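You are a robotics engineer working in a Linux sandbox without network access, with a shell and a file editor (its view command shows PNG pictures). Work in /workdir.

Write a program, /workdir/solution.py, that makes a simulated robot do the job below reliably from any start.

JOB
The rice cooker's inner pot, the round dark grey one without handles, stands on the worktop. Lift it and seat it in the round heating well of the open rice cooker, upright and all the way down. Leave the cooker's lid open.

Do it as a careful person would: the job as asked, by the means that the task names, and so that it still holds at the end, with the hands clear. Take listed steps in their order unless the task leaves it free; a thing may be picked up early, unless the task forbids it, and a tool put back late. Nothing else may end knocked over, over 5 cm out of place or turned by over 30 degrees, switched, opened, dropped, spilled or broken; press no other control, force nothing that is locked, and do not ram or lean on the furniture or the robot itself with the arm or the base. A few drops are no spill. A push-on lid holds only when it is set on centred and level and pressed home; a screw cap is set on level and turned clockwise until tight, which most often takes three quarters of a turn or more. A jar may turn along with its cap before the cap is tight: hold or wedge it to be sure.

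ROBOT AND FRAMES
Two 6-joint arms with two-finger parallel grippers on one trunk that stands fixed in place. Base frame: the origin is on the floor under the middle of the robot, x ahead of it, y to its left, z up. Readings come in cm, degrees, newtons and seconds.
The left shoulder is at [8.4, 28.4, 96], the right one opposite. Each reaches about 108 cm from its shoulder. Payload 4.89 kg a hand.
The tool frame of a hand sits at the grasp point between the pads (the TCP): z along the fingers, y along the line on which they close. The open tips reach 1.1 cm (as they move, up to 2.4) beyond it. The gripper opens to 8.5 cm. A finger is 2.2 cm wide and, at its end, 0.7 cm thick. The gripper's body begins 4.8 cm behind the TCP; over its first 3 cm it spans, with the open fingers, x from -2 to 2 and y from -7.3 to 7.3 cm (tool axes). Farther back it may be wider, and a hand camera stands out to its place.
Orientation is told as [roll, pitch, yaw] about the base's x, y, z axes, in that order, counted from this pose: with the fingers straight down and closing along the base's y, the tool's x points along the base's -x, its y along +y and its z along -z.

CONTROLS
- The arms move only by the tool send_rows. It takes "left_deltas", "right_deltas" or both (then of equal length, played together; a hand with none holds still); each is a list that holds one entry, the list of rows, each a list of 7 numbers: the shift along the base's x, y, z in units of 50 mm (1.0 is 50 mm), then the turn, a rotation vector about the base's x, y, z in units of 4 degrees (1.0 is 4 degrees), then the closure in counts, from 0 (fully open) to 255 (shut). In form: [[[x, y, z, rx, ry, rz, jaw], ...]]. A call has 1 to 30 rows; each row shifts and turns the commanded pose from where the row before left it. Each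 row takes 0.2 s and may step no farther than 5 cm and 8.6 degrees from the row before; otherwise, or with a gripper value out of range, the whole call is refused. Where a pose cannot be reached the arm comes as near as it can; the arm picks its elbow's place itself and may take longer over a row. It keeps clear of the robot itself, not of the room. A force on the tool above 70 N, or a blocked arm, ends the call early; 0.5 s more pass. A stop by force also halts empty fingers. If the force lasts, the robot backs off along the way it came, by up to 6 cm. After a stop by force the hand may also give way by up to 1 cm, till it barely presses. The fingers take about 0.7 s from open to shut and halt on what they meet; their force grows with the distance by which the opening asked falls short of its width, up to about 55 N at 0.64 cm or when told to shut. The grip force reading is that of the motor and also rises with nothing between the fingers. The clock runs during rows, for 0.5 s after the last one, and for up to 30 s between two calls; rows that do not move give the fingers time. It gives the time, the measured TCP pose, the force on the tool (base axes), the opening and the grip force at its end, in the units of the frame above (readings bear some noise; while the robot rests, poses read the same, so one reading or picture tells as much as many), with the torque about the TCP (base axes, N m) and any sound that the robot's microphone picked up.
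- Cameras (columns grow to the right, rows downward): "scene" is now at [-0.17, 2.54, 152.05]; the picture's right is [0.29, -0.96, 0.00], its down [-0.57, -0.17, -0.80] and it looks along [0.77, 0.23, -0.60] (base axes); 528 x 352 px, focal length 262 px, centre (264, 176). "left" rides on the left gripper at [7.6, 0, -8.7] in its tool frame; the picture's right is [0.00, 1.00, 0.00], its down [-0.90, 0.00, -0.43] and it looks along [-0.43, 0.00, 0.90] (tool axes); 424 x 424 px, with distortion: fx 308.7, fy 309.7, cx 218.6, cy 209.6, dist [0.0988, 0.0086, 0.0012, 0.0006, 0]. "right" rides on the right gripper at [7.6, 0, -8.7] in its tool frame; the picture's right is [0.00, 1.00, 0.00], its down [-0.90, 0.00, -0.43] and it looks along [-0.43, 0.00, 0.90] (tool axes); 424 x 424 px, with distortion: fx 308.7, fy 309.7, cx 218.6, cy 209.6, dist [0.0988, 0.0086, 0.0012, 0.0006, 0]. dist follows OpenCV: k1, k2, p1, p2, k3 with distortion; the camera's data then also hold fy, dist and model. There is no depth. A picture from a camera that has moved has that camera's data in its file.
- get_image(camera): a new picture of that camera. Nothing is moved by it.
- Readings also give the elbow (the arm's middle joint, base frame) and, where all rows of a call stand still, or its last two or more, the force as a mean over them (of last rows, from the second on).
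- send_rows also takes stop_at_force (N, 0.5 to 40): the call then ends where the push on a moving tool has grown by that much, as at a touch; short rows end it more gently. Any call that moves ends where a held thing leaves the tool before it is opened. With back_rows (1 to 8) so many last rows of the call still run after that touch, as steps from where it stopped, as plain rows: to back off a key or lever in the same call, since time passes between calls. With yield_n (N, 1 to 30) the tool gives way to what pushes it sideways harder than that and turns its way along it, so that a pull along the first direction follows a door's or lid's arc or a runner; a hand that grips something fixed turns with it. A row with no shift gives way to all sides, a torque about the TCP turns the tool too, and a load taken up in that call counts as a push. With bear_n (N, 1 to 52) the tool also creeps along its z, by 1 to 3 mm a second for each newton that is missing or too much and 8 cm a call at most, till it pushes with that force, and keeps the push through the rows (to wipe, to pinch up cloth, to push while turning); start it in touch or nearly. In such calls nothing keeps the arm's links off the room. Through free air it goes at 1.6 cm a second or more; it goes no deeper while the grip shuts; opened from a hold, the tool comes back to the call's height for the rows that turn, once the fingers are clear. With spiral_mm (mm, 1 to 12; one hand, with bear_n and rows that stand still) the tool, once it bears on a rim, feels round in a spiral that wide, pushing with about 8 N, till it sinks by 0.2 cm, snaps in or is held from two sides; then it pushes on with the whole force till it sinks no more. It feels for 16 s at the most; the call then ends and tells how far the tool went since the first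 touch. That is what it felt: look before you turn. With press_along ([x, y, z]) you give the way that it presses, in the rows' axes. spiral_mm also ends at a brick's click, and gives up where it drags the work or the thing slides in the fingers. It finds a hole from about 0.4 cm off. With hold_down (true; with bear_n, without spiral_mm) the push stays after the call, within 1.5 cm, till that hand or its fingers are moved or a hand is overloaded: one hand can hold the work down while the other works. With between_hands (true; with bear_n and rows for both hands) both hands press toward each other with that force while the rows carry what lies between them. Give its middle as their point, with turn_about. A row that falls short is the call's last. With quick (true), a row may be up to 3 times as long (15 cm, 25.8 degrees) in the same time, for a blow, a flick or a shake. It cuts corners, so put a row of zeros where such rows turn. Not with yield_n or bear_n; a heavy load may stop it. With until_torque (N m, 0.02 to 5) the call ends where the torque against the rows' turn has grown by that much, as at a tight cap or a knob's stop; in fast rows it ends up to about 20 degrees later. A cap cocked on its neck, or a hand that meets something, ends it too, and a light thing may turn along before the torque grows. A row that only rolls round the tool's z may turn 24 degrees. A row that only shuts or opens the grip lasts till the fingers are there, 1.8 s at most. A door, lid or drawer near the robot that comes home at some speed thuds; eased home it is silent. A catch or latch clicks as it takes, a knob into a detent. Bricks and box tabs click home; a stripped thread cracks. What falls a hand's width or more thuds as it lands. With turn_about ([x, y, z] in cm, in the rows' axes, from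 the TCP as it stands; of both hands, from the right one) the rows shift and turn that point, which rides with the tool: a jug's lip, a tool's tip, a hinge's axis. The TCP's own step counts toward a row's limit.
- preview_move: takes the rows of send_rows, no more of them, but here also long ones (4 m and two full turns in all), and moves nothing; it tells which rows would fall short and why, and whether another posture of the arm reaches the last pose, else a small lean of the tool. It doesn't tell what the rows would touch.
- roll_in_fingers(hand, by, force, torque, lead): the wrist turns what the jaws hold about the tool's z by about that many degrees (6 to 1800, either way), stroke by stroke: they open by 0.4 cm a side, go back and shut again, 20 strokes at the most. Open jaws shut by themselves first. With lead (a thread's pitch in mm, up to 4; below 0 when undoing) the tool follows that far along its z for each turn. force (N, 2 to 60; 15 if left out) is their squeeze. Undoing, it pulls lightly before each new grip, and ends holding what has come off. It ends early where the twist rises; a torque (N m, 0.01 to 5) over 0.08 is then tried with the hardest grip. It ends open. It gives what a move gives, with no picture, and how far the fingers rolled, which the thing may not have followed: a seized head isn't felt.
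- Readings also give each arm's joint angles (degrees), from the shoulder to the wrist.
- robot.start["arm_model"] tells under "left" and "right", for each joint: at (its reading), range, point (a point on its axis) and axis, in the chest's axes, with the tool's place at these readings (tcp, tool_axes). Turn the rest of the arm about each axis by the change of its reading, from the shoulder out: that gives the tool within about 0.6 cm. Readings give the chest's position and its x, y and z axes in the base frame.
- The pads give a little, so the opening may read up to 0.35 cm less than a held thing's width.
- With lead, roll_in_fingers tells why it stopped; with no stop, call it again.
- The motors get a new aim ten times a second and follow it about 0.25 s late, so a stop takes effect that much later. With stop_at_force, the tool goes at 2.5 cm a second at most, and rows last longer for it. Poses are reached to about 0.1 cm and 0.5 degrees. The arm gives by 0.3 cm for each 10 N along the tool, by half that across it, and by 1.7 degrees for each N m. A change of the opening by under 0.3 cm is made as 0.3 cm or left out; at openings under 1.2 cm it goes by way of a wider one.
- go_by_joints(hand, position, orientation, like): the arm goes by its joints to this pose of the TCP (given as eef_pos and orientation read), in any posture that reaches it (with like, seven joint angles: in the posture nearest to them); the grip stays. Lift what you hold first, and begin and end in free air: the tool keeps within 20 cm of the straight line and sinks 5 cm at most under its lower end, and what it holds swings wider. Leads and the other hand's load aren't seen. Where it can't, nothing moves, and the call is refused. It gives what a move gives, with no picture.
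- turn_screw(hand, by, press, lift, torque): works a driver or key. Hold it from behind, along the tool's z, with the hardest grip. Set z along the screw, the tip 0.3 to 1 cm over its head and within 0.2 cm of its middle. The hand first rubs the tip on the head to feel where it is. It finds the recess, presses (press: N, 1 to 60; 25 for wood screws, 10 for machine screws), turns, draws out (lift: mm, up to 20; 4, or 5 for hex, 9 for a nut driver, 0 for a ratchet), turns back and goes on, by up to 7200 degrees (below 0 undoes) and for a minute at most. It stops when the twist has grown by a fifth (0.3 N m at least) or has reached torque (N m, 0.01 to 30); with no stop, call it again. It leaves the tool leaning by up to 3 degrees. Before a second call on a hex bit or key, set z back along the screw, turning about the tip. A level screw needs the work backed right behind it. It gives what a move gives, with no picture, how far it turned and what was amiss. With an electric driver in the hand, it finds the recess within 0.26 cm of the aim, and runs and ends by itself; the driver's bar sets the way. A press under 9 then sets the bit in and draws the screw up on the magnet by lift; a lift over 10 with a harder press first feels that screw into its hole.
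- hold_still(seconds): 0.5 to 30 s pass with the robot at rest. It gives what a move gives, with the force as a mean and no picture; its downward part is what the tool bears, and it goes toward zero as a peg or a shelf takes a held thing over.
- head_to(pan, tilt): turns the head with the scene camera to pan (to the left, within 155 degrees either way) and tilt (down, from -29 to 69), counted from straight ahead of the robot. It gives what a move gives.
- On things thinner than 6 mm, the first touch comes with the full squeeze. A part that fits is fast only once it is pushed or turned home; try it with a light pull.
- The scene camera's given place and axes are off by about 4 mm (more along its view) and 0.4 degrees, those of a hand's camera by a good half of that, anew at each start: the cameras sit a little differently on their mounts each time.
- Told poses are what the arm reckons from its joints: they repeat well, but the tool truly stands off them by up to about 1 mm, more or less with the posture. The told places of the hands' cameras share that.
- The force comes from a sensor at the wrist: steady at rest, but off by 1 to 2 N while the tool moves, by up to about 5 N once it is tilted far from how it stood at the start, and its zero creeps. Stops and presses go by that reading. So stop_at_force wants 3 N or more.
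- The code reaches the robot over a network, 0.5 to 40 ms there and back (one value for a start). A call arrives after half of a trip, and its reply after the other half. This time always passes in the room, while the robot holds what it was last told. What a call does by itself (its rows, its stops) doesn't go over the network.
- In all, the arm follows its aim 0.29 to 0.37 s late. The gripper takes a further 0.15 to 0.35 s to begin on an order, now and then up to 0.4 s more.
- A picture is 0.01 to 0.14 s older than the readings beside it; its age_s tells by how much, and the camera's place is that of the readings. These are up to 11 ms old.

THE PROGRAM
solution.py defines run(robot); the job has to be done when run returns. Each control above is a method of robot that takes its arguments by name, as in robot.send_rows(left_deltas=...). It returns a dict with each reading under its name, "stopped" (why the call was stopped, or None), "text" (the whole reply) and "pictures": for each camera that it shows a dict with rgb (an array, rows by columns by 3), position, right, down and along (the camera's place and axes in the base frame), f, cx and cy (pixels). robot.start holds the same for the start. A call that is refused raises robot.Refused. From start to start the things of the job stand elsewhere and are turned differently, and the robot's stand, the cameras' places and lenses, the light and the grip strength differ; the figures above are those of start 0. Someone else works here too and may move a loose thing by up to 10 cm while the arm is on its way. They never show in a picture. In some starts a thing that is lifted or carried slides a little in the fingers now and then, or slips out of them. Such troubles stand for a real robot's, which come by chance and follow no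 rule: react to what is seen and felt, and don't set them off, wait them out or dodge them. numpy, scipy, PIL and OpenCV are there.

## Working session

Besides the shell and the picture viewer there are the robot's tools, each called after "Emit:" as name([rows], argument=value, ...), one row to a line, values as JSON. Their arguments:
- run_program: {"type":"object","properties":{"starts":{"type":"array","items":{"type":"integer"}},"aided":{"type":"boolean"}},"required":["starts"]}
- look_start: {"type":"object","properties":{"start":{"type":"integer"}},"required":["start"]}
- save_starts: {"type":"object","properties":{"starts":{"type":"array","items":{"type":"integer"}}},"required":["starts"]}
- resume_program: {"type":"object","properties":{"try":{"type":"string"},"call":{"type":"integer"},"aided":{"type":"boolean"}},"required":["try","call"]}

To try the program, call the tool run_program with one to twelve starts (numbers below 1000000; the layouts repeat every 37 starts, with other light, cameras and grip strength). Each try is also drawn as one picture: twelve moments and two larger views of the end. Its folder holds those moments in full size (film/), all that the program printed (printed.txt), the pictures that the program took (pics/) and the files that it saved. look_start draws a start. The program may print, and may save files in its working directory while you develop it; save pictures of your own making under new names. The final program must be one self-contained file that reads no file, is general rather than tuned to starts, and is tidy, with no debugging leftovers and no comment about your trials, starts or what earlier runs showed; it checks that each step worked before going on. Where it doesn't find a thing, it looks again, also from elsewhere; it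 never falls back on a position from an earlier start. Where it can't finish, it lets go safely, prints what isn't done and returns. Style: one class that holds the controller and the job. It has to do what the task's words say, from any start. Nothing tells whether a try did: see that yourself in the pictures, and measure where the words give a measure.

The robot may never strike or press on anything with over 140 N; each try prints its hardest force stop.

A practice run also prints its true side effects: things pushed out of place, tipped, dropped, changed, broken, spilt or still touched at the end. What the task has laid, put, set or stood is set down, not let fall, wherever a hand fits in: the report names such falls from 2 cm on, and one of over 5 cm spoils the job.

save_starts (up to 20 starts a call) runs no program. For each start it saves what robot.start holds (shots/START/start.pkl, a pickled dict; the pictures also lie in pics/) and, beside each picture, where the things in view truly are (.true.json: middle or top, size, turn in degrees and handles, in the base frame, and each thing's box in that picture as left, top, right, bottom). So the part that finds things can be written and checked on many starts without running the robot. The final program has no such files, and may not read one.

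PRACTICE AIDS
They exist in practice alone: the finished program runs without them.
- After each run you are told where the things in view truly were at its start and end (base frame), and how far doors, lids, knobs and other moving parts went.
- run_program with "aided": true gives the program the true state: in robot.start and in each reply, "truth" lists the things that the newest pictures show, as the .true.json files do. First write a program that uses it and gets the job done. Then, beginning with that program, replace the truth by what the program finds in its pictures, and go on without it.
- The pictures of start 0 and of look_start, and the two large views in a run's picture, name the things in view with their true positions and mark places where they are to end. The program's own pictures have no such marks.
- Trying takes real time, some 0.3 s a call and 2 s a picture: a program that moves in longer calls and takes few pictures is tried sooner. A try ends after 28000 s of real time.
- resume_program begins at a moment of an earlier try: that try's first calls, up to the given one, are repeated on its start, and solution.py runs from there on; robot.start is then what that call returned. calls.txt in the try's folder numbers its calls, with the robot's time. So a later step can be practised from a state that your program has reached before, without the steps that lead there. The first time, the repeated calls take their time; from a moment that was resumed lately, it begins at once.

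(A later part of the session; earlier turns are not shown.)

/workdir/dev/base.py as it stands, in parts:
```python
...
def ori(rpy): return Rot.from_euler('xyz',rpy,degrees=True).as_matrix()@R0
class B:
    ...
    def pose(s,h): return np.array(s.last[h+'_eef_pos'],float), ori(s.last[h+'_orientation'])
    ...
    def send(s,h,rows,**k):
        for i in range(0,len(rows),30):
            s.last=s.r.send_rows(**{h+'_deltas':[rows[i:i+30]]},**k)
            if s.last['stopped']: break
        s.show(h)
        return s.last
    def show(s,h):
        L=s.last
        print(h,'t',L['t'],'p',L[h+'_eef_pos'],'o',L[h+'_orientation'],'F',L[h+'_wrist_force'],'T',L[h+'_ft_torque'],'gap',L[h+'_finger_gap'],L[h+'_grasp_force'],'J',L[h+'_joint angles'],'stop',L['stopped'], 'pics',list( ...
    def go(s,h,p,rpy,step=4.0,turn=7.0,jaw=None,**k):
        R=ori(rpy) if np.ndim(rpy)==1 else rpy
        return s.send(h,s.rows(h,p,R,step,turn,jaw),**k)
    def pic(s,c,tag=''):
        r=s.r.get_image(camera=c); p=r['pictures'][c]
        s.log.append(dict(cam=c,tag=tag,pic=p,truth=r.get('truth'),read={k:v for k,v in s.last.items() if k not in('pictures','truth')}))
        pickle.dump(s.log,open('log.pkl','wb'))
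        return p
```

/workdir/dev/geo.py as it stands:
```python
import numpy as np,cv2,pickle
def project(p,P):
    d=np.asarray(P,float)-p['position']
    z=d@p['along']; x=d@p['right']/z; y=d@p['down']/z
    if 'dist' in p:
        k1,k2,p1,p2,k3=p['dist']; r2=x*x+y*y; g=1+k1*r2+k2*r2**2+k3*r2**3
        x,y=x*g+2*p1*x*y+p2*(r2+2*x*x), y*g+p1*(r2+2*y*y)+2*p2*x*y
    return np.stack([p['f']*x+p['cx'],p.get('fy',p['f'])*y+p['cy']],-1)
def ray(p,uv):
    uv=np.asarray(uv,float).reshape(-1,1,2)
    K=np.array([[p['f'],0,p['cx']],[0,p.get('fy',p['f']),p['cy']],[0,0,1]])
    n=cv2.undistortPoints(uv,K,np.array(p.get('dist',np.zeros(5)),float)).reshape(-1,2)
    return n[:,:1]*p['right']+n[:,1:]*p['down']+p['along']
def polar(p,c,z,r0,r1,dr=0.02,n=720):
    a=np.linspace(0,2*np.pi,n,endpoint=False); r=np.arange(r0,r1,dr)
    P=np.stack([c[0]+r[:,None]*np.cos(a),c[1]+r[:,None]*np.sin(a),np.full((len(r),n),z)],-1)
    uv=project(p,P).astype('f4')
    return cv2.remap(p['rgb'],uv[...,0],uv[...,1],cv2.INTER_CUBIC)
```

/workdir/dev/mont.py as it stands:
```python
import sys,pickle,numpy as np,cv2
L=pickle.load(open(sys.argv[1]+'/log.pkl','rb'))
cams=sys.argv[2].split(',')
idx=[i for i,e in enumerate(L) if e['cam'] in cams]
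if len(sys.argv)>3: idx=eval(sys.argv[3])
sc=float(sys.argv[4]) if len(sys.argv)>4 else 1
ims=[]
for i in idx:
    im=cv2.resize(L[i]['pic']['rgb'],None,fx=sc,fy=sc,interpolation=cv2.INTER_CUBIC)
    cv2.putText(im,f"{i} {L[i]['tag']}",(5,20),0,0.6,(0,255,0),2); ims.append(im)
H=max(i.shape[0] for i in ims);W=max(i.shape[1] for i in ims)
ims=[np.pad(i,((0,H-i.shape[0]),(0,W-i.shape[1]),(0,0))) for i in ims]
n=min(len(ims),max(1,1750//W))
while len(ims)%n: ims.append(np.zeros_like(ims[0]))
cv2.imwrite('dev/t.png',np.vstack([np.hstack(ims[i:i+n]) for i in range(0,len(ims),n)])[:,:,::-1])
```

View /workdir/dev/t.png

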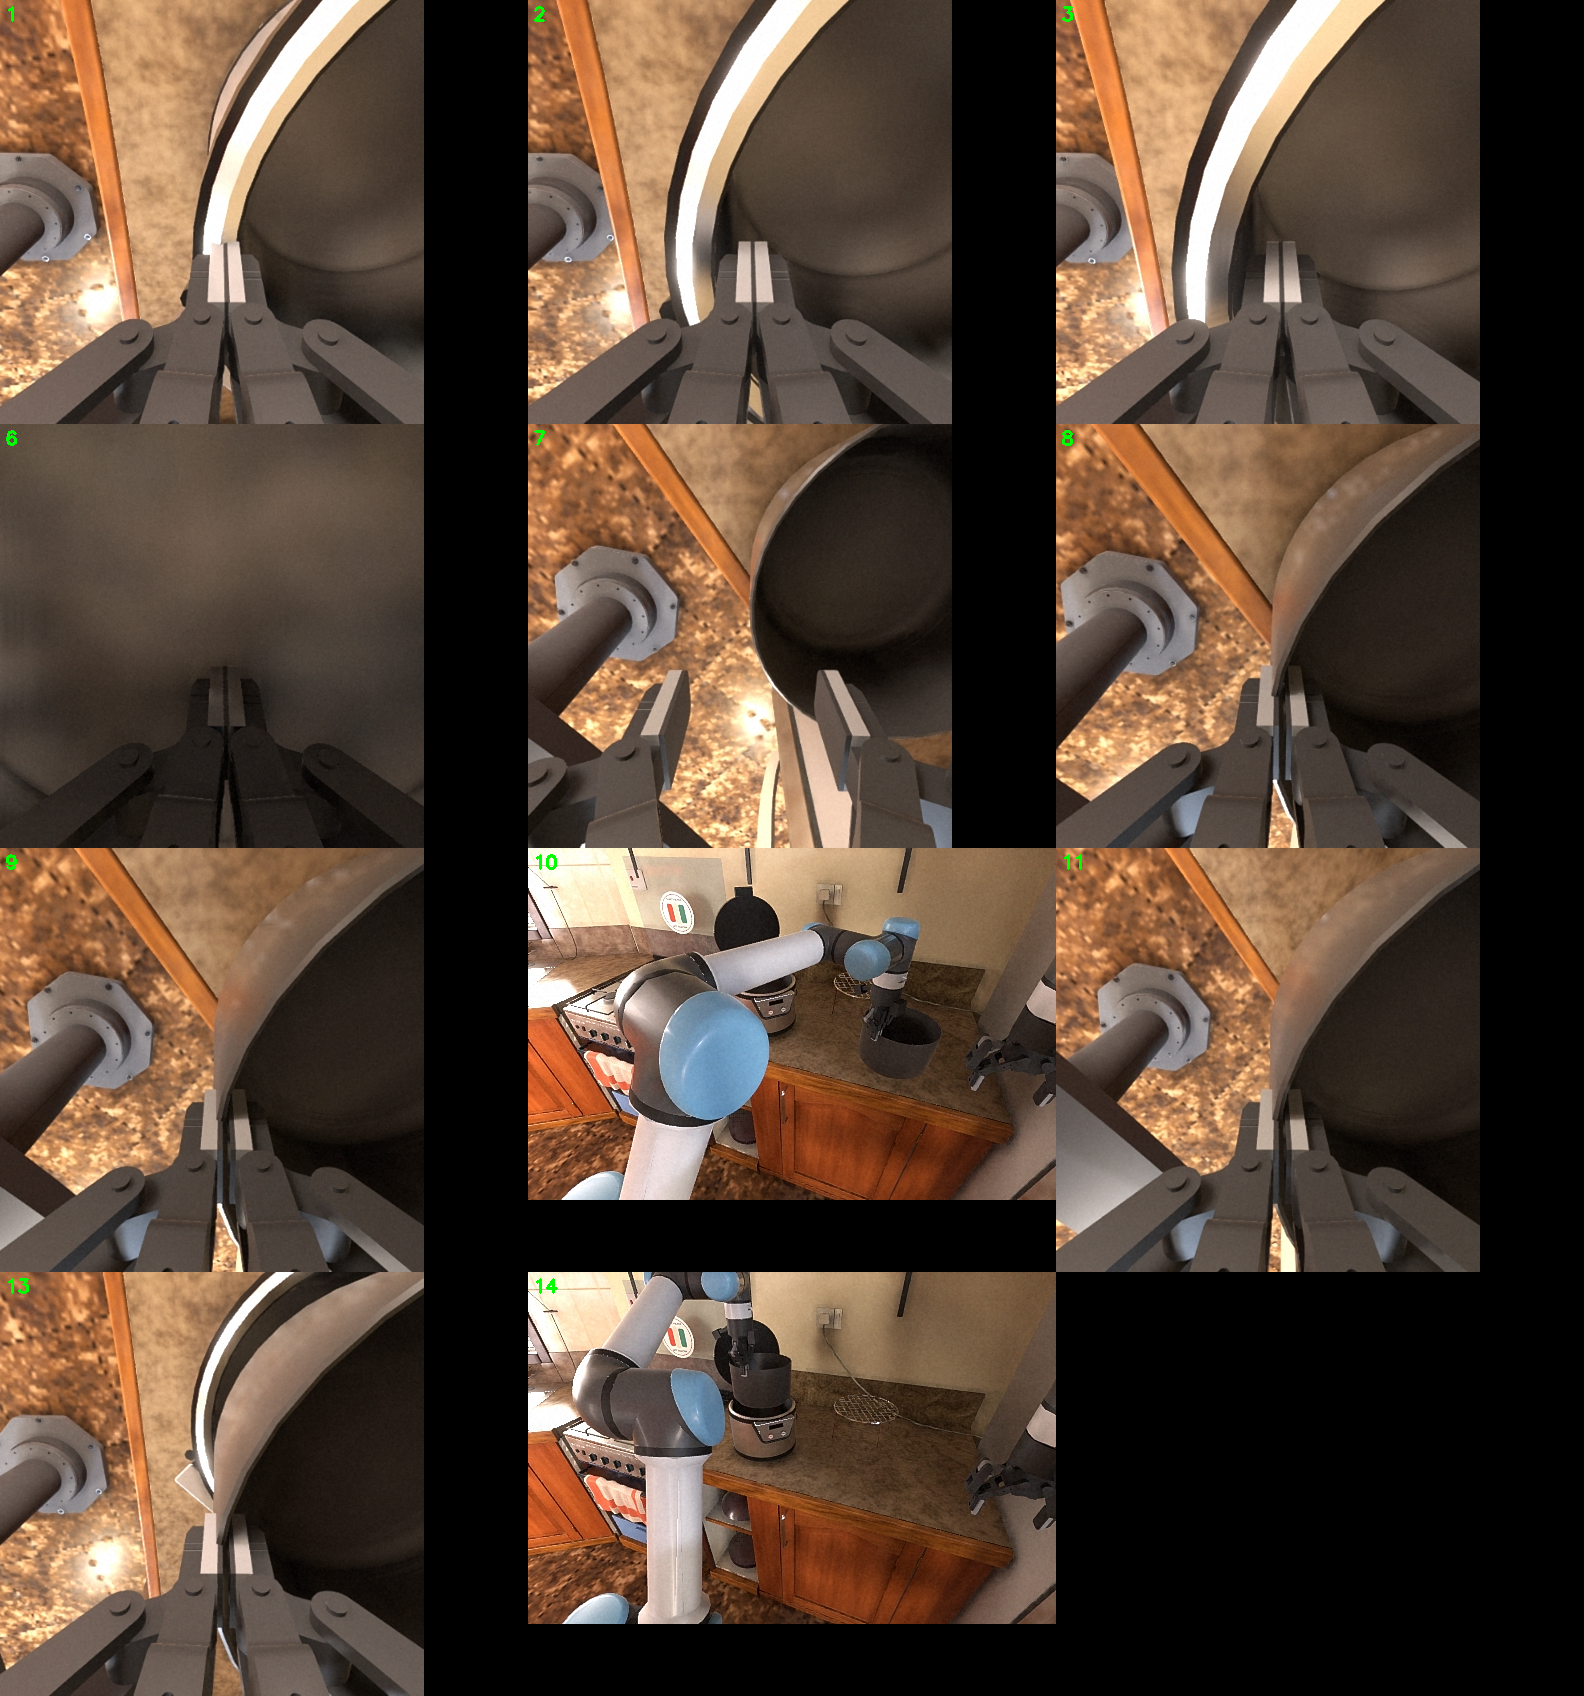

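```bash
cd /workdir; cat > dev/a.py <<'E'
import sys;sys.path.insert(0,'dev')
from geo import *
L=pickle.load(open('runs/004_start0/log.pkl','rb'))
M=pickle.load(open('runs/005_start0/log.pkl','rb'))
def enh(im): return (255*(np.clip(im/130.,0,1))**0.8).astype('u1')
out=[]
for p,c,z0,box,s in ((L[15]['pic'],(72.2,-4.9),87,(110,190,330,410),4),(M[12]['pic'],(71.5,-5.1),109.6,None,10)):
    if box is None:
        u=project(p,[*c,z0+7]).astype(int); box=(u[0]-44,u[1]-44,u[0]+44,u[1]+44)
    im=cv2.resize(enh(p['rgb'])[box[1]:box[3],box[0]:box[2]],None,fx=s,fy=s,interpolation=cv2.INTER_CUBIC)
    t=np.linspace(0,6.283,60)
    for z,r,col in ((0,11,(255,0,0)),(0,10,(0,255,0)),(0,9,(0,128,255)),(14.2,11,(255,255,0))):
        uv=project(p,np.c_[c[0]+r*np.cos(t),c[1]+r*np.sin(t),0*t+z+z0])-box[:2]
        for u in uv: cv2.circle(im,tuple(np.round((u+.5)*s-.5).astype(int)),1,col,-1)
    out.append(im)
cv2.imwrite('dev/t.png',np.hstack(out)[:,:,::-1])
E
python3 dev/a.py
cat dev/base.py > solution.py; cat >> solution.py <<'E'
def tr(b):
    b.pic('scene')
    for t in b.last.get('truth') or []:
        if t['name'] in('rice cooker pot','rice cooker'): print('   TRUE',t['name'],t['centre'],t.get('tilt'),t.get('yaw'),t['foot_top_z'])
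def still(b,t=0.5):
    b.last=b.r.hold_still(seconds=t); b.show('left')
def run(robot):
    b=B(robot); b.jaw['left']=255
    b.go('left',[74.1,47,118],[0,0,-90],step=0.3,stop_at_force=4); still(b); b.pic('left'); tr(b)
    print(b.last['text'])
    b.go('left',[74.1,47,123],[0,0,-90]);
    b.go('left',[74.7,47.6,123],[0,0,-90]);
    b.go('left',[74.7,47.6,105],[0,0,-90],step=0.5,stop_at_force=4); still(b); b.pic('left'); tr(b)
    p,R=b.pose('left')
    b.send('left',[[0,0,0,0,0,0,200]]*6); print(b.last['text']);still(b); b.pic('left'); tr(b)
    b.jaw['left']=200
    b.go('left',p+[0,0,10],R); b.pic('left'); tr(b)
    b.go('left',[76,47,122],[0,0,0],jaw=0); b.pic('left'); tr(b)
E
```

```text
(no output)
```

View /workdir/dev/t.png

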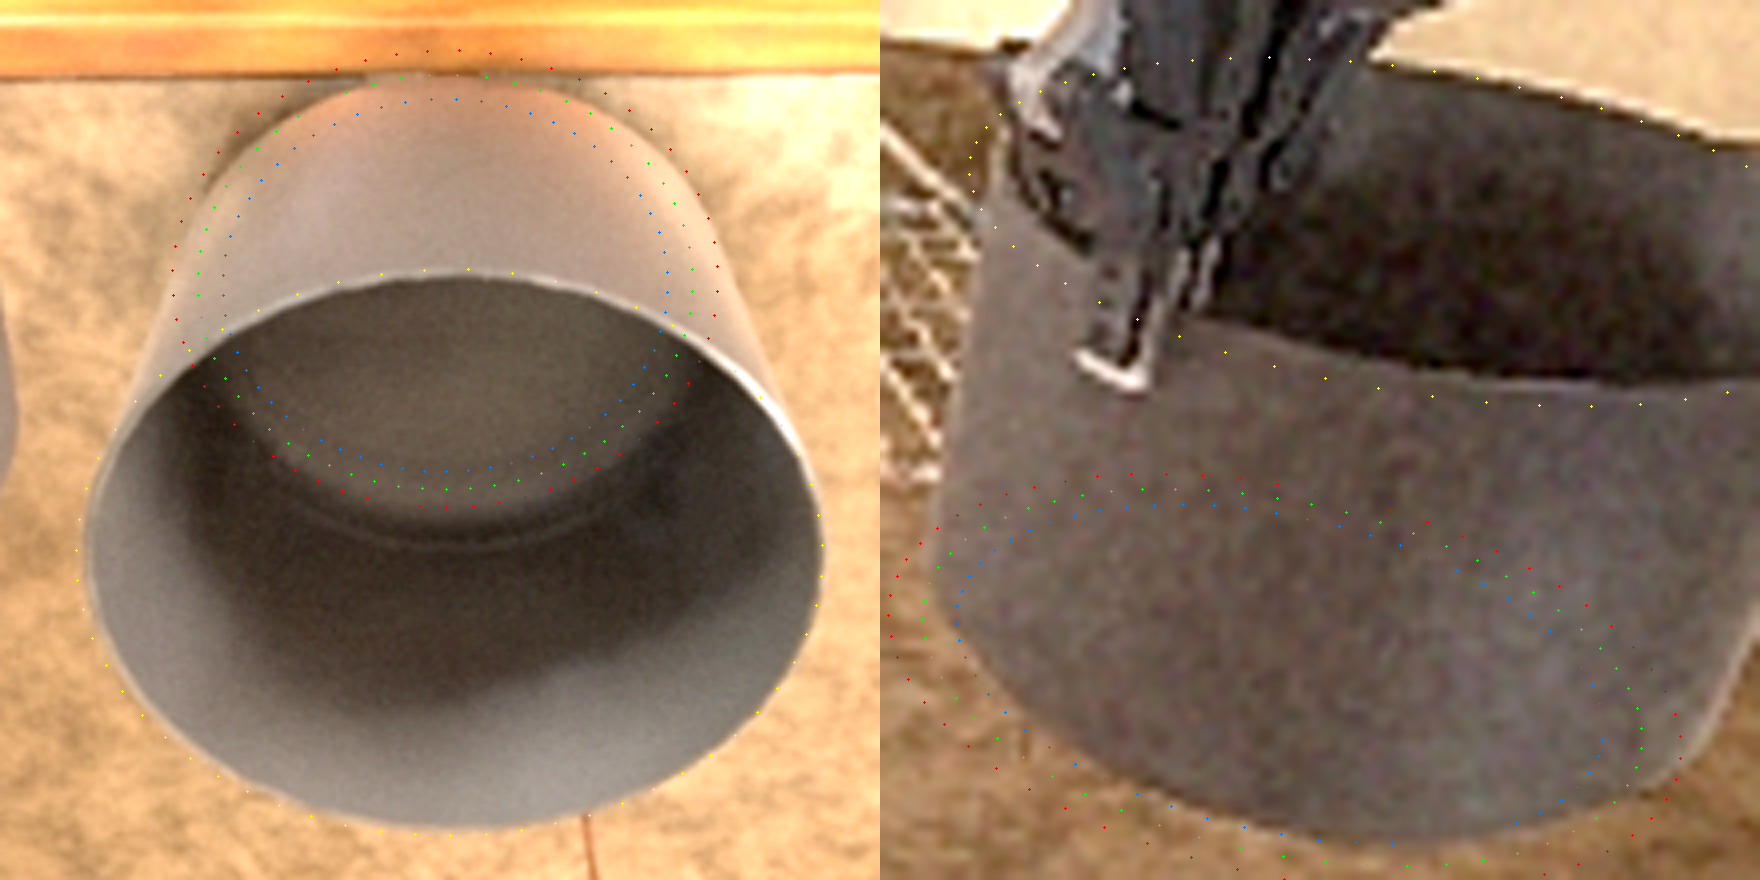

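Emit:
resume_program(try="runs/005_start0", call=55, aided=true)

```text
start 0: the program ran to its end; ended at 119 s after 21 calls; force stops 0; side effects: none; picture: runs/006_start0/film.png
truly, at the start (base frame, cm): rice cooker pot middle [72.2, -4.9, 94.1], turned -136.0 degrees; rice cooker cook key middle [72.8, 38.3, 100.7], slid to -0.0 (shut 0.0, open 0.3); rice cooker stop key middle [76.4, 34.8, 100.7], slid to -0.0 (shut 0.0, open 0.3); rice cooker middle [85.1, 47.1, 97.0], turned -45.0 degrees
truly, at the end (base frame, cm): rice cooker pot middle [85.0, 46.9, 98.6], turned -105.0 degrees; rice cooker well top [85.0, 47.0, 91.5], turned -45.0 degrees; rice cooker lid middle [96.1, 58.1, 121.6], turned to 91.6 degrees (shut 0.0, open 92.0); rice cooker cook key middle [72.8, 38.3, 100.7], slid to -0.0 (shut 0.0, open 0.3); rice cooker stop key middle [76.3, 34.8, 100.7], slid to -0.0 (shut 0.0, open 0.3); rice cooker middle [85.1, 47.1, 97.0], turned -45.0 degrees
truly, parts that move: rice cooker cook key slides from 0 (shut) to 3 (open) mm: -0 at the start, -0 to -0 on the way, -0 at the end; rice cooker stop key slides from 0 (shut) to 3 (open) mm: -0 at the start, -0 to -0 on the way, -0 at the end; rice cooker lid turns from 0 (shut) to 92 (open) degrees: 91.5 at the start, 91.5 to 91.6 on the way, 91.6 at the end
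 0.34, 0.02] gap 0.28 50.5 J [-15.9, 25.7, 0.0, 66.9, 92.5, 90.0, -106.2] stop stopped in row 3 (left hand): the force on the tool changed by as much as was asked; the commanded pose now lies on the row's line, as far along as the tool got pics []
left t 111.3 p [74.66, 47.65, 108.27] o [-0.1, 0.0, -90.3] F [0.2, 0.0, -1.7] T [-0.01, 0.3, 0.01] gap 0.28 50.7 J [-15.9, 25.7, 0.0, 66.9, 92.5, 90.0, -106.2] stop None pics []
   TRUE rice cooker pot [84.9, 46.9, 100.8] 2 -105.0 [93.3, 108.3]
   TRUE rice cooker [85.1, 47.1, 97.0] 0 -45.0 [87.0, 107.1]
left t 113.6 p [74.82, 47.62, 108.25] o [0.1, 0.0, -90.3] F [2.8, 0.2, -0.4] T [-0.01, -0.04, 0.03] gap 1.79 0.1 J [-15.9, 25.8, 0.0, 66.8, 92.7, 90.0, -106.1] stop None pics []
t: 113.6
left_eef_pos: [74.82, 47.62, 108.25]
left_orientation: [0.1, 0.0, -90.3]
left_wrist_force: [2.8, 0.2, -0.4]
left_mean force: [2.18, 0.25, -0.46]
left_ft_torque: [-0.01, -0.04, 0.03]
left_finger_gap: 1.79
left_grasp_force: 0.1
left_joint angles: [-15.9, 25.8, 0.0, 66.8, 92.7, 90.0, -106.1]
left_elbow: [24.01, 46.41, 134.19]
right_eef_pos: [39.98, -20.01, 118.02]
right_orientation: [0.0, 0.0, 0.1]
right_wrist_force: [0.0, 0.4, 0.3]
right_mean force: [0.04, 0.37, 0.2]
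right_ft_torque: [-0.06, 0.02, 0.0]
right_finger_gap: 8.51
right_grasp_force: 0.1
right_joint angles: [13.6, -14.6, 0.0, 97.1, 82.6, 90.0, 13.5]
right_elbow: [-4.6, -43.81, 137.1]
left joints allow a turn about the tool's z of: [70.0, -280.0]
chest position: [0.02, -0.01, 95.99]
chest axes: [[1.0, 0.0, -0.0001], [0.0, 1.0, 0.0], [0.0001, 0.0, 1.0]]
head pan, tilt: [19.9, 35.1]
left t 114.6 p [74.82, 47.62, 108.25] o [0.1, 0.0, -90.3] F [2.7, 0.0, -0.4] T [0.0, -0.06, 0.03] gap 1.79 0.1 J [-15.9, 25.8, 0.0, 66.8, 92.7, 90.0, -106.1] stop None pics []
   TRUE rice cooker pot [85.0, 46.9, 98.6] 0 -105.0 [91.5, 105.8]
   TRUE rice cooker [85.1, 47.1, 97.0] 0 -45.0 [87.0, 107.1]
left t 115.9 p [74.57, 47.61, 118.26] o [-0.1, 0.0, -90.3] F [-0.3, -0.1, 0.1] T [0.01, -0.04, 0.0] gap 1.79 0.0 J [-15.9, 26.9, 0.0, 50.4, 77.2, 90.0, -106.2] stop None pics []
   TRUE rice cooker pot [85.0, 46.9, 98.6] 0 -105.0 [91.5, 105.8]
   TRUE rice cooker [85.1, 47.1, 97.0] 0 -45.0 [87.0, 107.1]
left t 119.2 p [75.98, 46.97, 122.06] o [0.0, 0.0, 0.1] F [0.2, 0.3, 0.0] T [-0.05, 0.02, -0.01] gap 8.51 0.1 J [-15.1, 31.6, 0.0, 37.4, 69.0, 90.0, -15.0] stop None pics []
   TRUE rice cooker pot [85.0, 46.9, 98.6] 0 -105.0 [91.5, 105.8]
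   TRUE rice cooker [85.1, 47.1, 97.0] 0 -45.0 [87.0, 107.1]
```

```bash
cd /workdir; grep -E "^left t|TRUE|sound" runs/006_start0/printed.txt | sed -e 's/J \[[^]]*\]//; s/the force on the tool changed.*/TOUCH/'  | cut -c1-200 | head -12; python3 dev/mont.py runs/006_start0 left,scene "[0,2,4,6,8,9]"
```

```text
left t 99.7 p [74.24, 46.95, 117.92] o [0.0, 0.4, -89.8] F [0.0, 0.7, -2.7] T [0.04, 0.26, 0.03] gap 0.28 50.4  stop None pics []
left t 100.7 p [74.23, 46.96, 117.92] o [0.0, 0.3, -89.8] F [0.2, 0.6, -2.8] T [0.04, 0.25, 0.03] gap 0.28 50.3  stop None pics []
   TRUE rice cooker pot [84.5, 46.4, 110.5] 1 -105.0 [103.1, 117.9]
   TRUE rice cooker [85.1, 47.1, 97.0] 0 -45.0 [87.0, 107.1]
left t 101.8 p [74.04, 46.96, 122.94] o [0.0, 0.0, -90.3] F [0.2, -0.4, -3.4] T [0.07, 0.37, -0.02] gap 0.28 49.9  stop None pics []
left t 102.6 p [74.67, 47.57, 123.15] o [0.1, -0.3, -89.8] F [-0.1, 0.3, -3.0] T [-0.04, 0.33, -0.02] gap 0.28 49.8  stop None pics []
left t 110.3 p [74.67, 47.65, 108.27] o [-0.1, 0.0, -90.3] F [-0.3, 0.0, -1.2] T [-0.03, 0.34, 0.02] gap 0.28 50.5  stop stopped in row 3 (left hand): TOUCH
left t 111.3 p [74.66, 47.65, 108.27] o [-0.1, 0.0, -90.3] F [0.2, 0.0, -1.7] T [-0.01, 0.3, 0.01] gap 0.28 50.7  stop None pics []
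   TRUE rice cooker pot [84.9, 46.9, 100.8] 2 -105.0 [93.3, 108.3]
   TRUE rice cooker [85.1, 47.1, 97.0] 0 -45.0 [87.0, 107.1]
left t 113.6 p [74.82, 47.62, 108.25] o [0.1, 0.0, -90.3] F [2.8, 0.2, -0.4] T [-0.01, -0.04, 0.03] gap 1.79 0.1  stop None pics []
left t 114.6 p [74.82, 47.62, 108.25] o [0.1, 0.0, -90.3] F [2.7, 0.0, -0.4] T [0.0, -0.06, 0.03] gap 1.79 0.1  stop None pics []
```

View /workdir/dev/t.png

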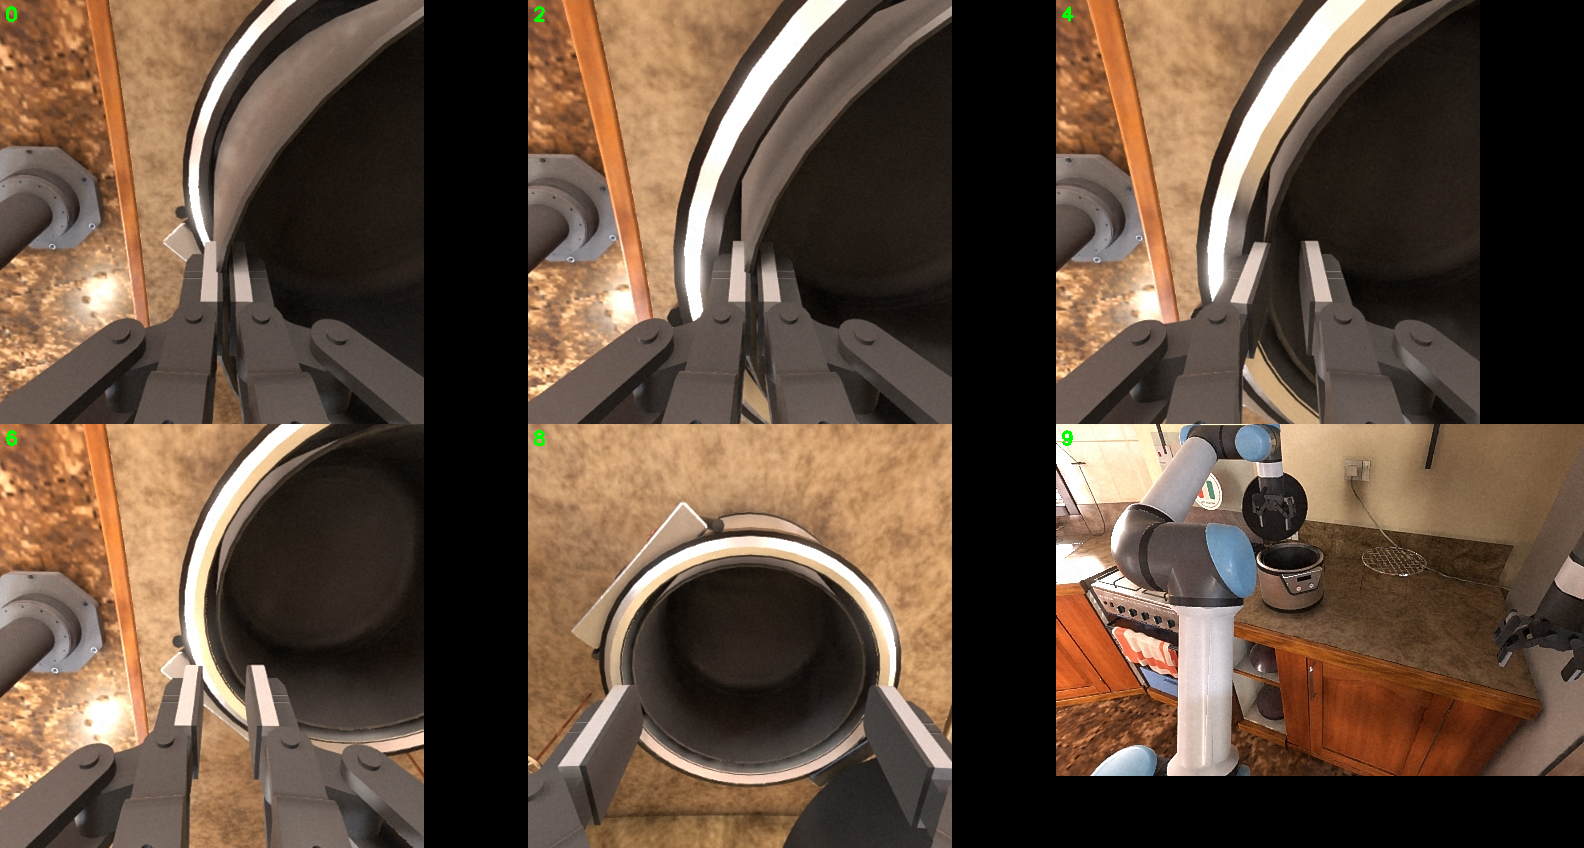

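```bash
cd /workdir; cat dev/base.py > solution.py; cat >> solution.py <<'E'
def tr(b):
    for t in b.last.get('truth') or []:
        if t['name'] in('rice cooker pot',): print('   TRUE',t['name'],t['centre'],t.get('tilt'),t.get('yaw'),t['foot_top_z'])
def still(b,t=0.5):
    b.last=b.r.hold_still(seconds=t); b.show('left')
def run(robot):
    b=B(robot); b.jaw['left']=255
    b.go('left',[74.7,47.6,123],[0,0,-90]);
    b.go('left',[74.7,47.6,109.3],[0,0,-90],step=0.5,stop_at_force=4); b.pic('left'); tr(b)
    for i in range(12):
        b.send('left',[[-0.1/5,0,0,0,0,0,255]]+[[0,0,0,0,0,0,255]]*2); tr(b)
        if b.last['left_wrist_force'][0]>12: break
    b.pic('left')
    for j in range(236,140,-10):
        F=b.last['left_wrist_force'][0]
        dx=0.15+np.clip((10-F)*0.02,-0.1,0.2)
        b.send('left',[[-dx/5,0,0,0,0,0,j]]+[[0,0,0,0,0,0,j]]*3); tr(b)
    b.pic('left')
    for i in range(10):
        F=b.last['left_wrist_force'][0]
        dx=np.clip((10-F)*0.02,-0.1,0.2)
        b.send('left',[[-dx/5,0,-0.4/5,0,0,0,j]]+[[0,0,0,0,0,0,j]]*2); tr(b)
    b.pic('left')
E
```

```text
(no output)
```

Emit:
resume_program(try="runs/005_start0", call=55, aided=true)

```text
start 0: the program ran to its end; ended at 145 s after 38 calls; force stops 0; side effects: rice cooker is still touched; picture: runs/007_start0/film.png
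truly, at the start (base frame, cm): rice cooker pot middle [72.2, -4.9, 94.1], turned -136.0 degrees; rice cooker cook key middle [72.8, 38.3, 100.7], slid to -0.0 (shut 0.0, open 0.3); rice cooker stop key middle [76.4, 34.8, 100.7], slid to -0.0 (shut 0.0, open 0.3); rice cooker middle [85.1, 47.1, 97.0], turned -45.0 degrees
truly, at the end (base frame, cm): rice cooker pot middle [84.3, 47.0, 98.6], turned -108.0 degrees; rice cooker well top [84.7, 47.0, 91.5], turned -45.0 degrees; rice cooker middle [84.8, 47.1, 97.0], turned -45.0 degrees; rice cooker lid middle [95.8, 58.1, 121.6], turned to 91.7 degrees (shut 0.0, open 92.0)
truly, parts that move: rice cooker cook key slides from 0 (shut) to 3 (open) mm: -0 at the start, -0 to -0 on the way, -0 at the end; rice cooker stop key slides from 0 (shut) to 3 (open) mm: -0 at the start, -0 to -0 on the way, -0 at the end; rice cooker lid turns from 0 (shut) to 92 (open) degrees: 91.6 at the start, 91.6 to 91.7 on the way, 91.7 at the end
 rice cooker pot [84.4, 47.0, 98.6] 0 -108.0 [91.5, 105.8]
left t 133.8 p [69.99, 47.62, 108.9] o [0.0, -0.1, -89.6] F [0.4, 0.1, 0.3] T [-0.01, 0.06, 0.01] gap 3.61 0.0 J [-17.1, 18.9, 0.0, 75.6, 94.5, 89.9, -106.7] stop None pics []
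   TRUE rice cooker pot [84.4, 47.0, 98.6] 0 -108.0 [91.5, 105.8]
left t 135.1 p [69.88, 47.61, 108.73] o [0.3, -0.1, -89.7] F [0.6, -1.7, 4.6] T [0.04, -0.08, 0.0] gap 3.61 0.7 J [-17.1, 18.6, 0.0, 76.4, 95.2, 89.9, -106.8] stop None pics []
   TRUE rice cooker pot [84.4, 47.0, 98.6] 0 -108.0 [91.5, 105.8]
left t 136.3 p [69.84, 47.61, 108.7] o [1.0, 0.1, -89.7] F [4.5, -0.6, 11.8] T [0.09, -0.36, 0.0] gap 3.67 3.6 J [-17.2, 18.1, 0.0, 77.3, 96.4, 89.8, -106.9] stop None pics []
   TRUE rice cooker pot [84.3, 47.0, 98.6] 0 -108.0 [91.5, 105.8]
left t 137.6 p [69.79, 47.62, 108.67] o [1.6, 0.1, -89.6] F [6.4, 0.5, 18.1] T [0.09, -0.56, -0.02] gap 3.72 5.5 J [-17.3, 17.8, 0.0, 78.0, 97.3, 89.6, -106.9] stop None pics []
   TRUE rice cooker pot [84.3, 47.0, 98.6] 0 -108.0 [91.5, 105.8]
left t 138.8 p [69.75, 47.62, 108.62] o [2.1, 0.1, -89.6] F [6.0, 0.6, 26.2] T [-0.24, -0.74, -0.02] gap 3.72 6.3 J [-17.4, 17.5, 0.0, 78.6, 98.1, 89.4, -107.0] stop None pics []
   TRUE rice cooker pot [84.3, 47.0, 98.6] 0 -108.0 [91.5, 105.8]
left t 140.0 p [69.71, 47.62, 108.6] o [2.6, 0.1, -89.6] F [7.9, 1.6, 31.6] T [-0.29, -0.88, 0.07] gap 3.75 8.0 J [-17.4, 17.2, 0.0, 79.2, 98.8, 89.3, -107.0] stop None pics []
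   TRUE rice cooker pot [84.3, 47.0, 98.6] 0 -108.0 [91.5, 105.8]
left t 141.3 p [69.69, 47.6, 108.57] o [3.1, 0.1, -89.5] F [6.6, 1.9, 39.0] T [-0.39, -1.05, 0.15] gap 3.75 9.0 J [-17.5, 16.9, 0.0, 79.7, 99.5, 89.2, -107.0] stop None pics []
   TRUE rice cooker pot [84.3, 47.0, 98.6] 0 -108.0 [91.5, 105.8]
left t 142.5 p [69.64, 47.61, 108.53] o [3.8, 0.0, -89.5] F [8.6, -1.2, 46.6] T [0.22, -1.29, 0.08] gap 3.81 11.0 J [-17.6, 16.5, 0.0, 80.5, 100.5, 88.9, -107.1] stop None pics []
   TRUE rice cooker pot [84.3, 47.0, 98.6] 0 -108.0 [91.5, 105.8]
left t 143.8 p [69.63, 47.63, 108.51] o [4.0, 0.1, -89.5] F [5.2, -0.6, 53.4] T [-0.53, -1.43, -0.08] gap 3.81 11.1 J [-17.6, 16.4, 0.0, 80.8, 101.0, 88.8, -107.2] stop None pics []
   TRUE rice cooker pot [84.3, 47.0, 98.6] 0 -108.0 [91.5, 105.8]
left t 145.0 p [69.59, 47.63, 108.48] o [4.7, 0.1, -89.6] F [5.6, 0.7, 59.1] T [-0.57, -1.64, 0.2] gap 3.84 12.4 J [-17.7, 16.0, 0.0, 81.5, 101.9, 88.7, -107.2] stop None pics []
   TRUE rice cooker pot [84.3, 47.0, 98.6] 0 -108.0 [91.5, 105.8]
```

```bash
cd /workdir; cat > dev/pp.sh <<'E'
sed -e 's/J \[[^]]*\]//; s/the force on the tool changed.*/TOUCH/; s/pics \[\]//; s/stop None//; s/rice cooker //' $1/printed.txt | cut -c1-220
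E
bash dev/pp.sh runs/007_start0
```

```text
left t 95.5 p [74.73, 47.61, 123.05] o [0.0, 0.0, -89.9] F [-0.2, 0.1, -2.8] T [0.0, 0.3, 0.01] gap 0.28 50.5   
left t 101.8 p [74.71, 47.61, 109.3] o [0.0, 0.0, -89.9] F [0.0, -0.3, -3.0] T [0.07, 0.36, 0.01] gap 0.28 50.1   
   TRUE pot [85.0, 47.0, 101.9] 2 -105.0 [94.4, 109.3]
left t 103.0 p [74.6, 47.58, 109.28] o [0.0, 0.0, -89.9] F [0.3, 0.0, -2.7] T [0.02, 0.41, 0.0] gap 0.28 50.2   
   TRUE pot [84.9, 46.9, 101.8] 2 -105.0 [94.3, 109.3]
left t 104.3 p [74.6, 47.58, 109.28] o [0.0, 0.0, -89.9] F [0.2, -0.1, -3.0] T [0.04, 0.38, -0.01] gap 0.28 50.3   
   TRUE pot [84.9, 46.9, 101.8] 2 -105.0 [94.3, 109.3]
left t 105.5 p [74.49, 47.53, 109.28] o [0.0, 0.0, -89.9] F [0.3, -0.1, -3.0] T [0.04, 0.38, -0.01] gap 0.28 50.6   
   TRUE pot [84.8, 46.9, 101.8] 2 -105.0 [94.3, 109.3]
left t 106.8 p [74.32, 47.6, 109.25] o [0.0, 0.0, -89.9] F [0.3, 0.0, -3.1] T [0.04, 0.39, 0.01] gap 0.28 50.5   
   TRUE pot [84.6, 47.0, 101.8] 2 -105.0 [94.3, 109.3]
left t 108.0 p [74.21, 47.58, 109.33] o [0.0, 0.0, -89.9] F [-0.1, -0.2, -3.0] T [0.06, 0.34, 0.0] gap 0.28 50.7   
   TRUE pot [84.5, 47.0, 101.9] 2 -105.0 [94.4, 109.4]
left t 109.2 p [74.11, 47.56, 109.3] o [0.0, 0.0, -89.9] F [-0.3, 0.1, -3.0] T [0.02, 0.3, -0.01] gap 0.28 50.1   
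   TRUE pot [84.4, 46.9, 101.8] 2 -105.0 [94.4, 109.3]
left t 110.5 p [74.11, 47.56, 109.29] o [0.0, 0.0, -89.9] F [-0.2, 0.2, -3.2] T [0.0, 0.33, -0.01] gap 0.28 50.5   
   TRUE pot [84.4, 46.9, 101.8] 2 -105.0 [94.4, 109.3]
left t 111.7 p [73.99, 47.62, 109.28] o [0.1, -0.1, -89.9] F [0.7, -0.4, -2.6] T [0.04, 0.25, -0.02] gap 0.28 50.1   
   TRUE pot [84.3, 47.0, 101.9] 1 -105.0 [94.4, 109.3]
left t 112.9 p [73.91, 47.57, 109.31] o [0.2, 0.1, -90.0] F [2.2, 0.1, -3.7] T [0.04, 0.02, -0.06] gap 0.28 50.0   
   TRUE pot [84.3, 46.9, 102.0] 1 -105.0 [94.7, 109.3]
left t 114.2 p [73.88, 47.58, 109.3] o [0.2, 0.0, -90.0] F [4.6, -0.9, -2.8] T [0.03, 0.01, -0.06] gap 0.28 50.0   
   TRUE pot [84.2, 46.9, 102.0] 1 -105.0 [94.7, 109.3]
left t 115.4 p [73.87, 47.59, 109.3] o [0.3, 0.0, -90.0] F [7.9, -0.4, -2.9] T [-0.02, 0.03, -0.07] gap 0.28 50.1   
   TRUE pot [84.2, 46.9, 102.0] 1 -105.0 [94.7, 109.3]
left t 116.7 p [73.77, 47.58, 109.27] o [0.3, 0.0, -90.0] F [8.0, 0.3, -2.6] T [0.02, 0.03, -0.06] gap 0.28 50.0   
   TRUE pot [84.1, 46.9, 102.0] 1 -105.0 [94.7, 109.3]
left t 119.6 p [73.31, 47.67, 109.25] o [0.0, -0.1, -90.1] F [-0.3, -0.2, 0.2] T [0.05, -0.04, 0.0] gap 0.59 0.0   
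   TRUE pot [84.4, 47.0, 98.6] 0 -108.0 [91.5, 105.8]
left t 121.1 p [72.95, 47.67, 109.25] o [0.0, -0.1, -90.1] F [0.1, -0.2, 0.0] T [0.05, 0.01, 0.0] gap 1.01 0.1   
   TRUE pot [84.4, 47.0, 98.6] 0 -108.0 [91.5, 105.8]
left t 122.5 p [72.63, 47.63, 109.3] o [0.0, -0.1, -90.1] F [0.4, -0.2, 0.5] T [0.04, 0.06, 0.01] gap 1.29 0.0   
   TRUE pot [84.4, 47.0, 98.6] 0 -108.0 [91.5, 105.8]
left t 123.9 p [72.29, 47.63, 109.31] o [0.0, -0.1, -90.1] F [0.2, -0.2, -0.1] T [0.03, 0.04, 0.01] gap 1.6 0.0   
   TRUE pot [84.4, 47.0, 98.6] 0 -108.0 [91.5, 105.8]
left t 125.4 p [71.95, 47.61, 109.31] o [0.0, -0.1, -90.1] F [0.3, 0.2, 0.1] T [0.0, 0.05, -0.01] gap 1.99 0.1   
   TRUE pot [84.4, 47.0, 98.6] 0 -108.0 [91.5, 105.8]
left t 126.8 p [71.6, 47.6, 109.27] o [0.0, -0.1, -90.1] F [0.3, 0.1, 0.4] T [0.0, 0.05, -0.01] gap 2.27 0.1   
   TRUE pot [84.4, 47.0, 98.6] 0 -108.0 [91.5, 105.8]
left t 128.2 p [71.27, 47.58, 109.27] o [0.0, -0.1, -90.1] F [0.2, 0.0, 0.3] T [0.01, 0.03, 0.01] gap 2.6 0.1   
   TRUE pot [84.4, 47.0, 98.6] 0 -108.0 [91.5, 105.8]
left t 129.7 p [70.93, 47.59, 109.24] o [0.0, -0.1, -89.6] F [0.4, -0.3, 0.0] T [0.04, 0.08, 0.0] gap 3.0 0.1   
   TRUE pot [84.4, 47.0, 98.6] 0 -108.0 [91.5, 105.8]
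left t 131.1 p [70.58, 47.58, 109.25] o [0.0, -0.1, -89.6] F [0.4, 0.2, 0.1] T [-0.01, 0.04, 0.01] gap 3.33 0.2   
   TRUE pot [84.4, 47.0, 98.6] 0 -108.0 [91.5, 105.8]
left t 132.6 p [70.22, 47.59, 109.34] o [0.0, -0.1, -89.6] F [0.4, 0.1, 0.2] T [0.01, 0.07, -0.01] gap 3.61 0.1   
   TRUE pot [84.4, 47.0, 98.6] 0 -108.0 [91.5, 105.8]
left t 133.8 p [69.99, 47.62, 108.9] o [0.0, -0.1, -89.6] F [0.4, 0.1, 0.3] T [-0.01, 0.06, 0.01] gap 3.61 0.0   
   TRUE pot [84.4, 47.0, 98.6] 0 -108.0 [91.5, 105.8]
left t 135.1 p [69.88, 47.61, 108.73] o [0.3, -0.1, -89.7] F [0.6, -1.7, 4.6] T [0.04, -0.08, 0.0] gap 3.61 0.7   
   TRUE pot [84.4, 47.0, 98.6] 0 -108.0 [91.5, 105.8]
left t 136.3 p [69.84, 47.61, 108.7] o [1.0, 0.1, -89.7] F [4.5, -0.6, 11.8] T [0.09, -0.36, 0.0] gap 3.67 3.6   
   TRUE pot [84.3, 47.0, 98.6] 0 -108.0 [91.5, 105.8]
left t 137.6 p [69.79, 47.62, 108.67] o [1.6, 0.1, -89.6] F [6.4, 0.5, 18.1] T [0.09, -0.56, -0.02] gap 3.72 5.5   
   TRUE pot [84.3, 47.0, 98.6] 0 -108.0 [91.5, 105.8]
left t 138.8 p [69.75, 47.62, 108.62] o [2.1, 0.1, -89.6] F [6.0, 0.6, 26.2] T [-0.24, -0.74, -0.02] gap 3.72 6.3   
   TRUE pot [84.3, 47.0, 98.6] 0 -108.0 [91.5, 105.8]
left t 140.0 p [69.71, 47.62, 108.6] o [2.6, 0.1, -89.6] F [7.9, 1.6, 31.6] T [-0.29, -0.88, 0.07] gap 3.75 8.0   
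   TRUE pot [84.3, 47.0, 98.6] 0 -108.0 [91.5, 105.8]
left t 141.3 p [69.69, 47.6, 108.57] o [3.1, 0.1, -89.5] F [6.6, 1.9, 39.0] T [-0.39, -1.05, 0.15] gap 3.75 9.0   
   TRUE pot [84.3, 47.0, 98.6] 0 -108.0 [91.5, 105.8]
left t 142.5 p [69.64, 47.61, 108.53] o [3.8, 0.0, -89.5] F [8.6, -1.2, 46.6] T [0.22, -1.29, 0.08] gap 3.81 11.0   
   TRUE pot [84.3, 47.0, 98.6] 0 -108.0 [91.5, 105.8]
left t 143.8 p [69.63, 47.63, 108.51] o [4.0, 0.1, -89.5] F [5.2, -0.6, 53.4] T [-0.53, -1.43, -0.08] gap 3.81 11.1   
   TRUE pot [84.3, 47.0, 98.6] 0 -108.0 [91.5, 105.8]
left t 145.0 p [69.59, 47.63, 108.48] o [4.7, 0.1, -89.6] F [5.6, 0.7, 59.1] T [-0.57, -1.64, 0.2] gap 3.84 12.4   
   TRUE pot [84.3, 47.0, 98.6] 0 -108.0 [91.5, 105.8]
```

```bash
cd /workdir; cat > dev/a.py <<'E'
import sys;sys.path.insert(0,'dev')
from geo import *
L=pickle.load(open('runs/004_start0/log.pkl','rb'))
def hit(p,uv,ax,v):
    d=ray(p,uv)[0]; return (p['position']+d*(v-p['position'][ax])/d[ax]).round(1)
s=pickle.load(open('shots/0/start.pkl','rb'))['pictures']['scene']
print('corner',hit(s,(465,260),2,87),'front',hit(s,(125,184),2,87))
p=L[16]['pic']; print('back',hit(p,(320,481-352),2,87),hit(p,(420,500-352),2,87),'corner',hit(p,(456,615-352),2,87))
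p=L[0]['pic']; 
for x in (95,100,105,110,120): print('shelf',hit(p,(364,84),0,x),hit(p,(150,88),0,x))
print('bracket',hit(p,(310,150),0,120),hit(p,(312,92),0,120))
print('fridge top',[hit(p,(434,44),1,y) for y in (-35,-40)])
p=L[1]['pic']; print('fridge front edge',[hit(p,(828-528,100),1,y) for y in (-35,-38,-41)],'corner',hit(p,(789-528,238),2,87), 'foot', hit(p,(812-528,350),1,-38))
s=pickle.load(open('shots/4/start.pkl','rb'))['pictures']['scene']
print('cooker4',hit(s,(671/2.5,361/2.5),2,106.5), hit(s,(540/2.5,465/2.5),2,87),hit(s,(930/2.5,600/2.5),2,87))
s=pickle.load(open('shots/24/start.pkl','rb'))['pictures']['scene']
for x in (95,100,105,110,120): print('shelf',hit(s,(316,40),0,x))
E
python3 dev/a.py
cat dev/base.py > solution.py; cat >> solution.py <<'E'
def tr(b):
    for t in b.last.get('truth') or []:
        if t['name'] in('rice cooker pot','rice cooker'): print('   TRUE',t['name'],t['centre'],t.get('tilt'),t.get('yaw'),t['foot_top_z'])
def still(b,t=0.5):
    b.last=b.r.hold_still(seconds=t); b.show('left')
def run(robot):
    b=B(robot); b.jaw['left']=255
    b.go('left',[74.7,47.6,123],[0,0,-90]);
    b.go('left',[74.7,47.6,110.5],[0,0,-90],step=0.5,stop_at_force=4); b.pic('left'); tr(b)
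    for lean,dx in ((2,0.25),(4,0.5),(5,0.62),(6,0.75)):
        R=Rot.from_euler('y',lean,degrees=True).as_matrix()@ori([0,0,-90])
        b.go('left',[74.7+dx,47.6,110],R,step=0.5,turn=1); tr(b)
        b.go('left',[74.7+dx,47.6,106],R,step=0.2,stop_at_force=3); still(b);b.pic('left'); tr(b)
        if lean<6: b.go('left',[74.7+dx,47.6,110],R)
    p,R=b.pose('left')
    b.send('left',[[0,0,0,0,0,0,220]]*5); b.pic('left'); tr(b)
    b.jaw['left']=220
    b.go('left',p+[0,0,5],R,step=1); b.pic('left'); tr(b)
E
```

```text
corner [ 61.1 -39.9  87. ] front [62.1 79.2 87. ]
back [145.4   7.3  87. ] [135.5 -44.4  87. ] corner [ 61.8 -39.8  87. ]
shelf [ 95.  -14.6 162.3] [ 95.   61.8 161.9]
shelf [100.  -15.4 162.6] [100.   65.  162.2]
shelf [105.  -16.3 163. ] [105.   68.2 162.5]
shelf [110.  -17.1 163.3] [110.   71.3 162.9]
shelf [120.  -18.9 164.1] [120.   77.7 163.5]
bracket [120.    1.8 136.1] [120.    2.  161.1]
fridge top [array([ 98.7, -35. , 174.1]), array([112. , -40. , 176.7])]
fridge front edge [array([ 38.5, -35. , 140.9]), array([ 42.4, -38. , 139.8]), array([ 46.3, -41. , 138.6])] corner [ 60.5 -38.7  87. ] foot [ 41.8 -38.   45.3]
cooker4 [ 89.9 -32.9 106.5] [88.9 -3.6 87. ] [ 36.  -57.8  87. ]
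shelf [ 95.  -14.  161.5]
shelf [100.  -14.7 161.9]
shelf [105.  -15.5 162.3]
shelf [110.  -16.3 162.8]
shelf [120.  -17.8 163.6]
```

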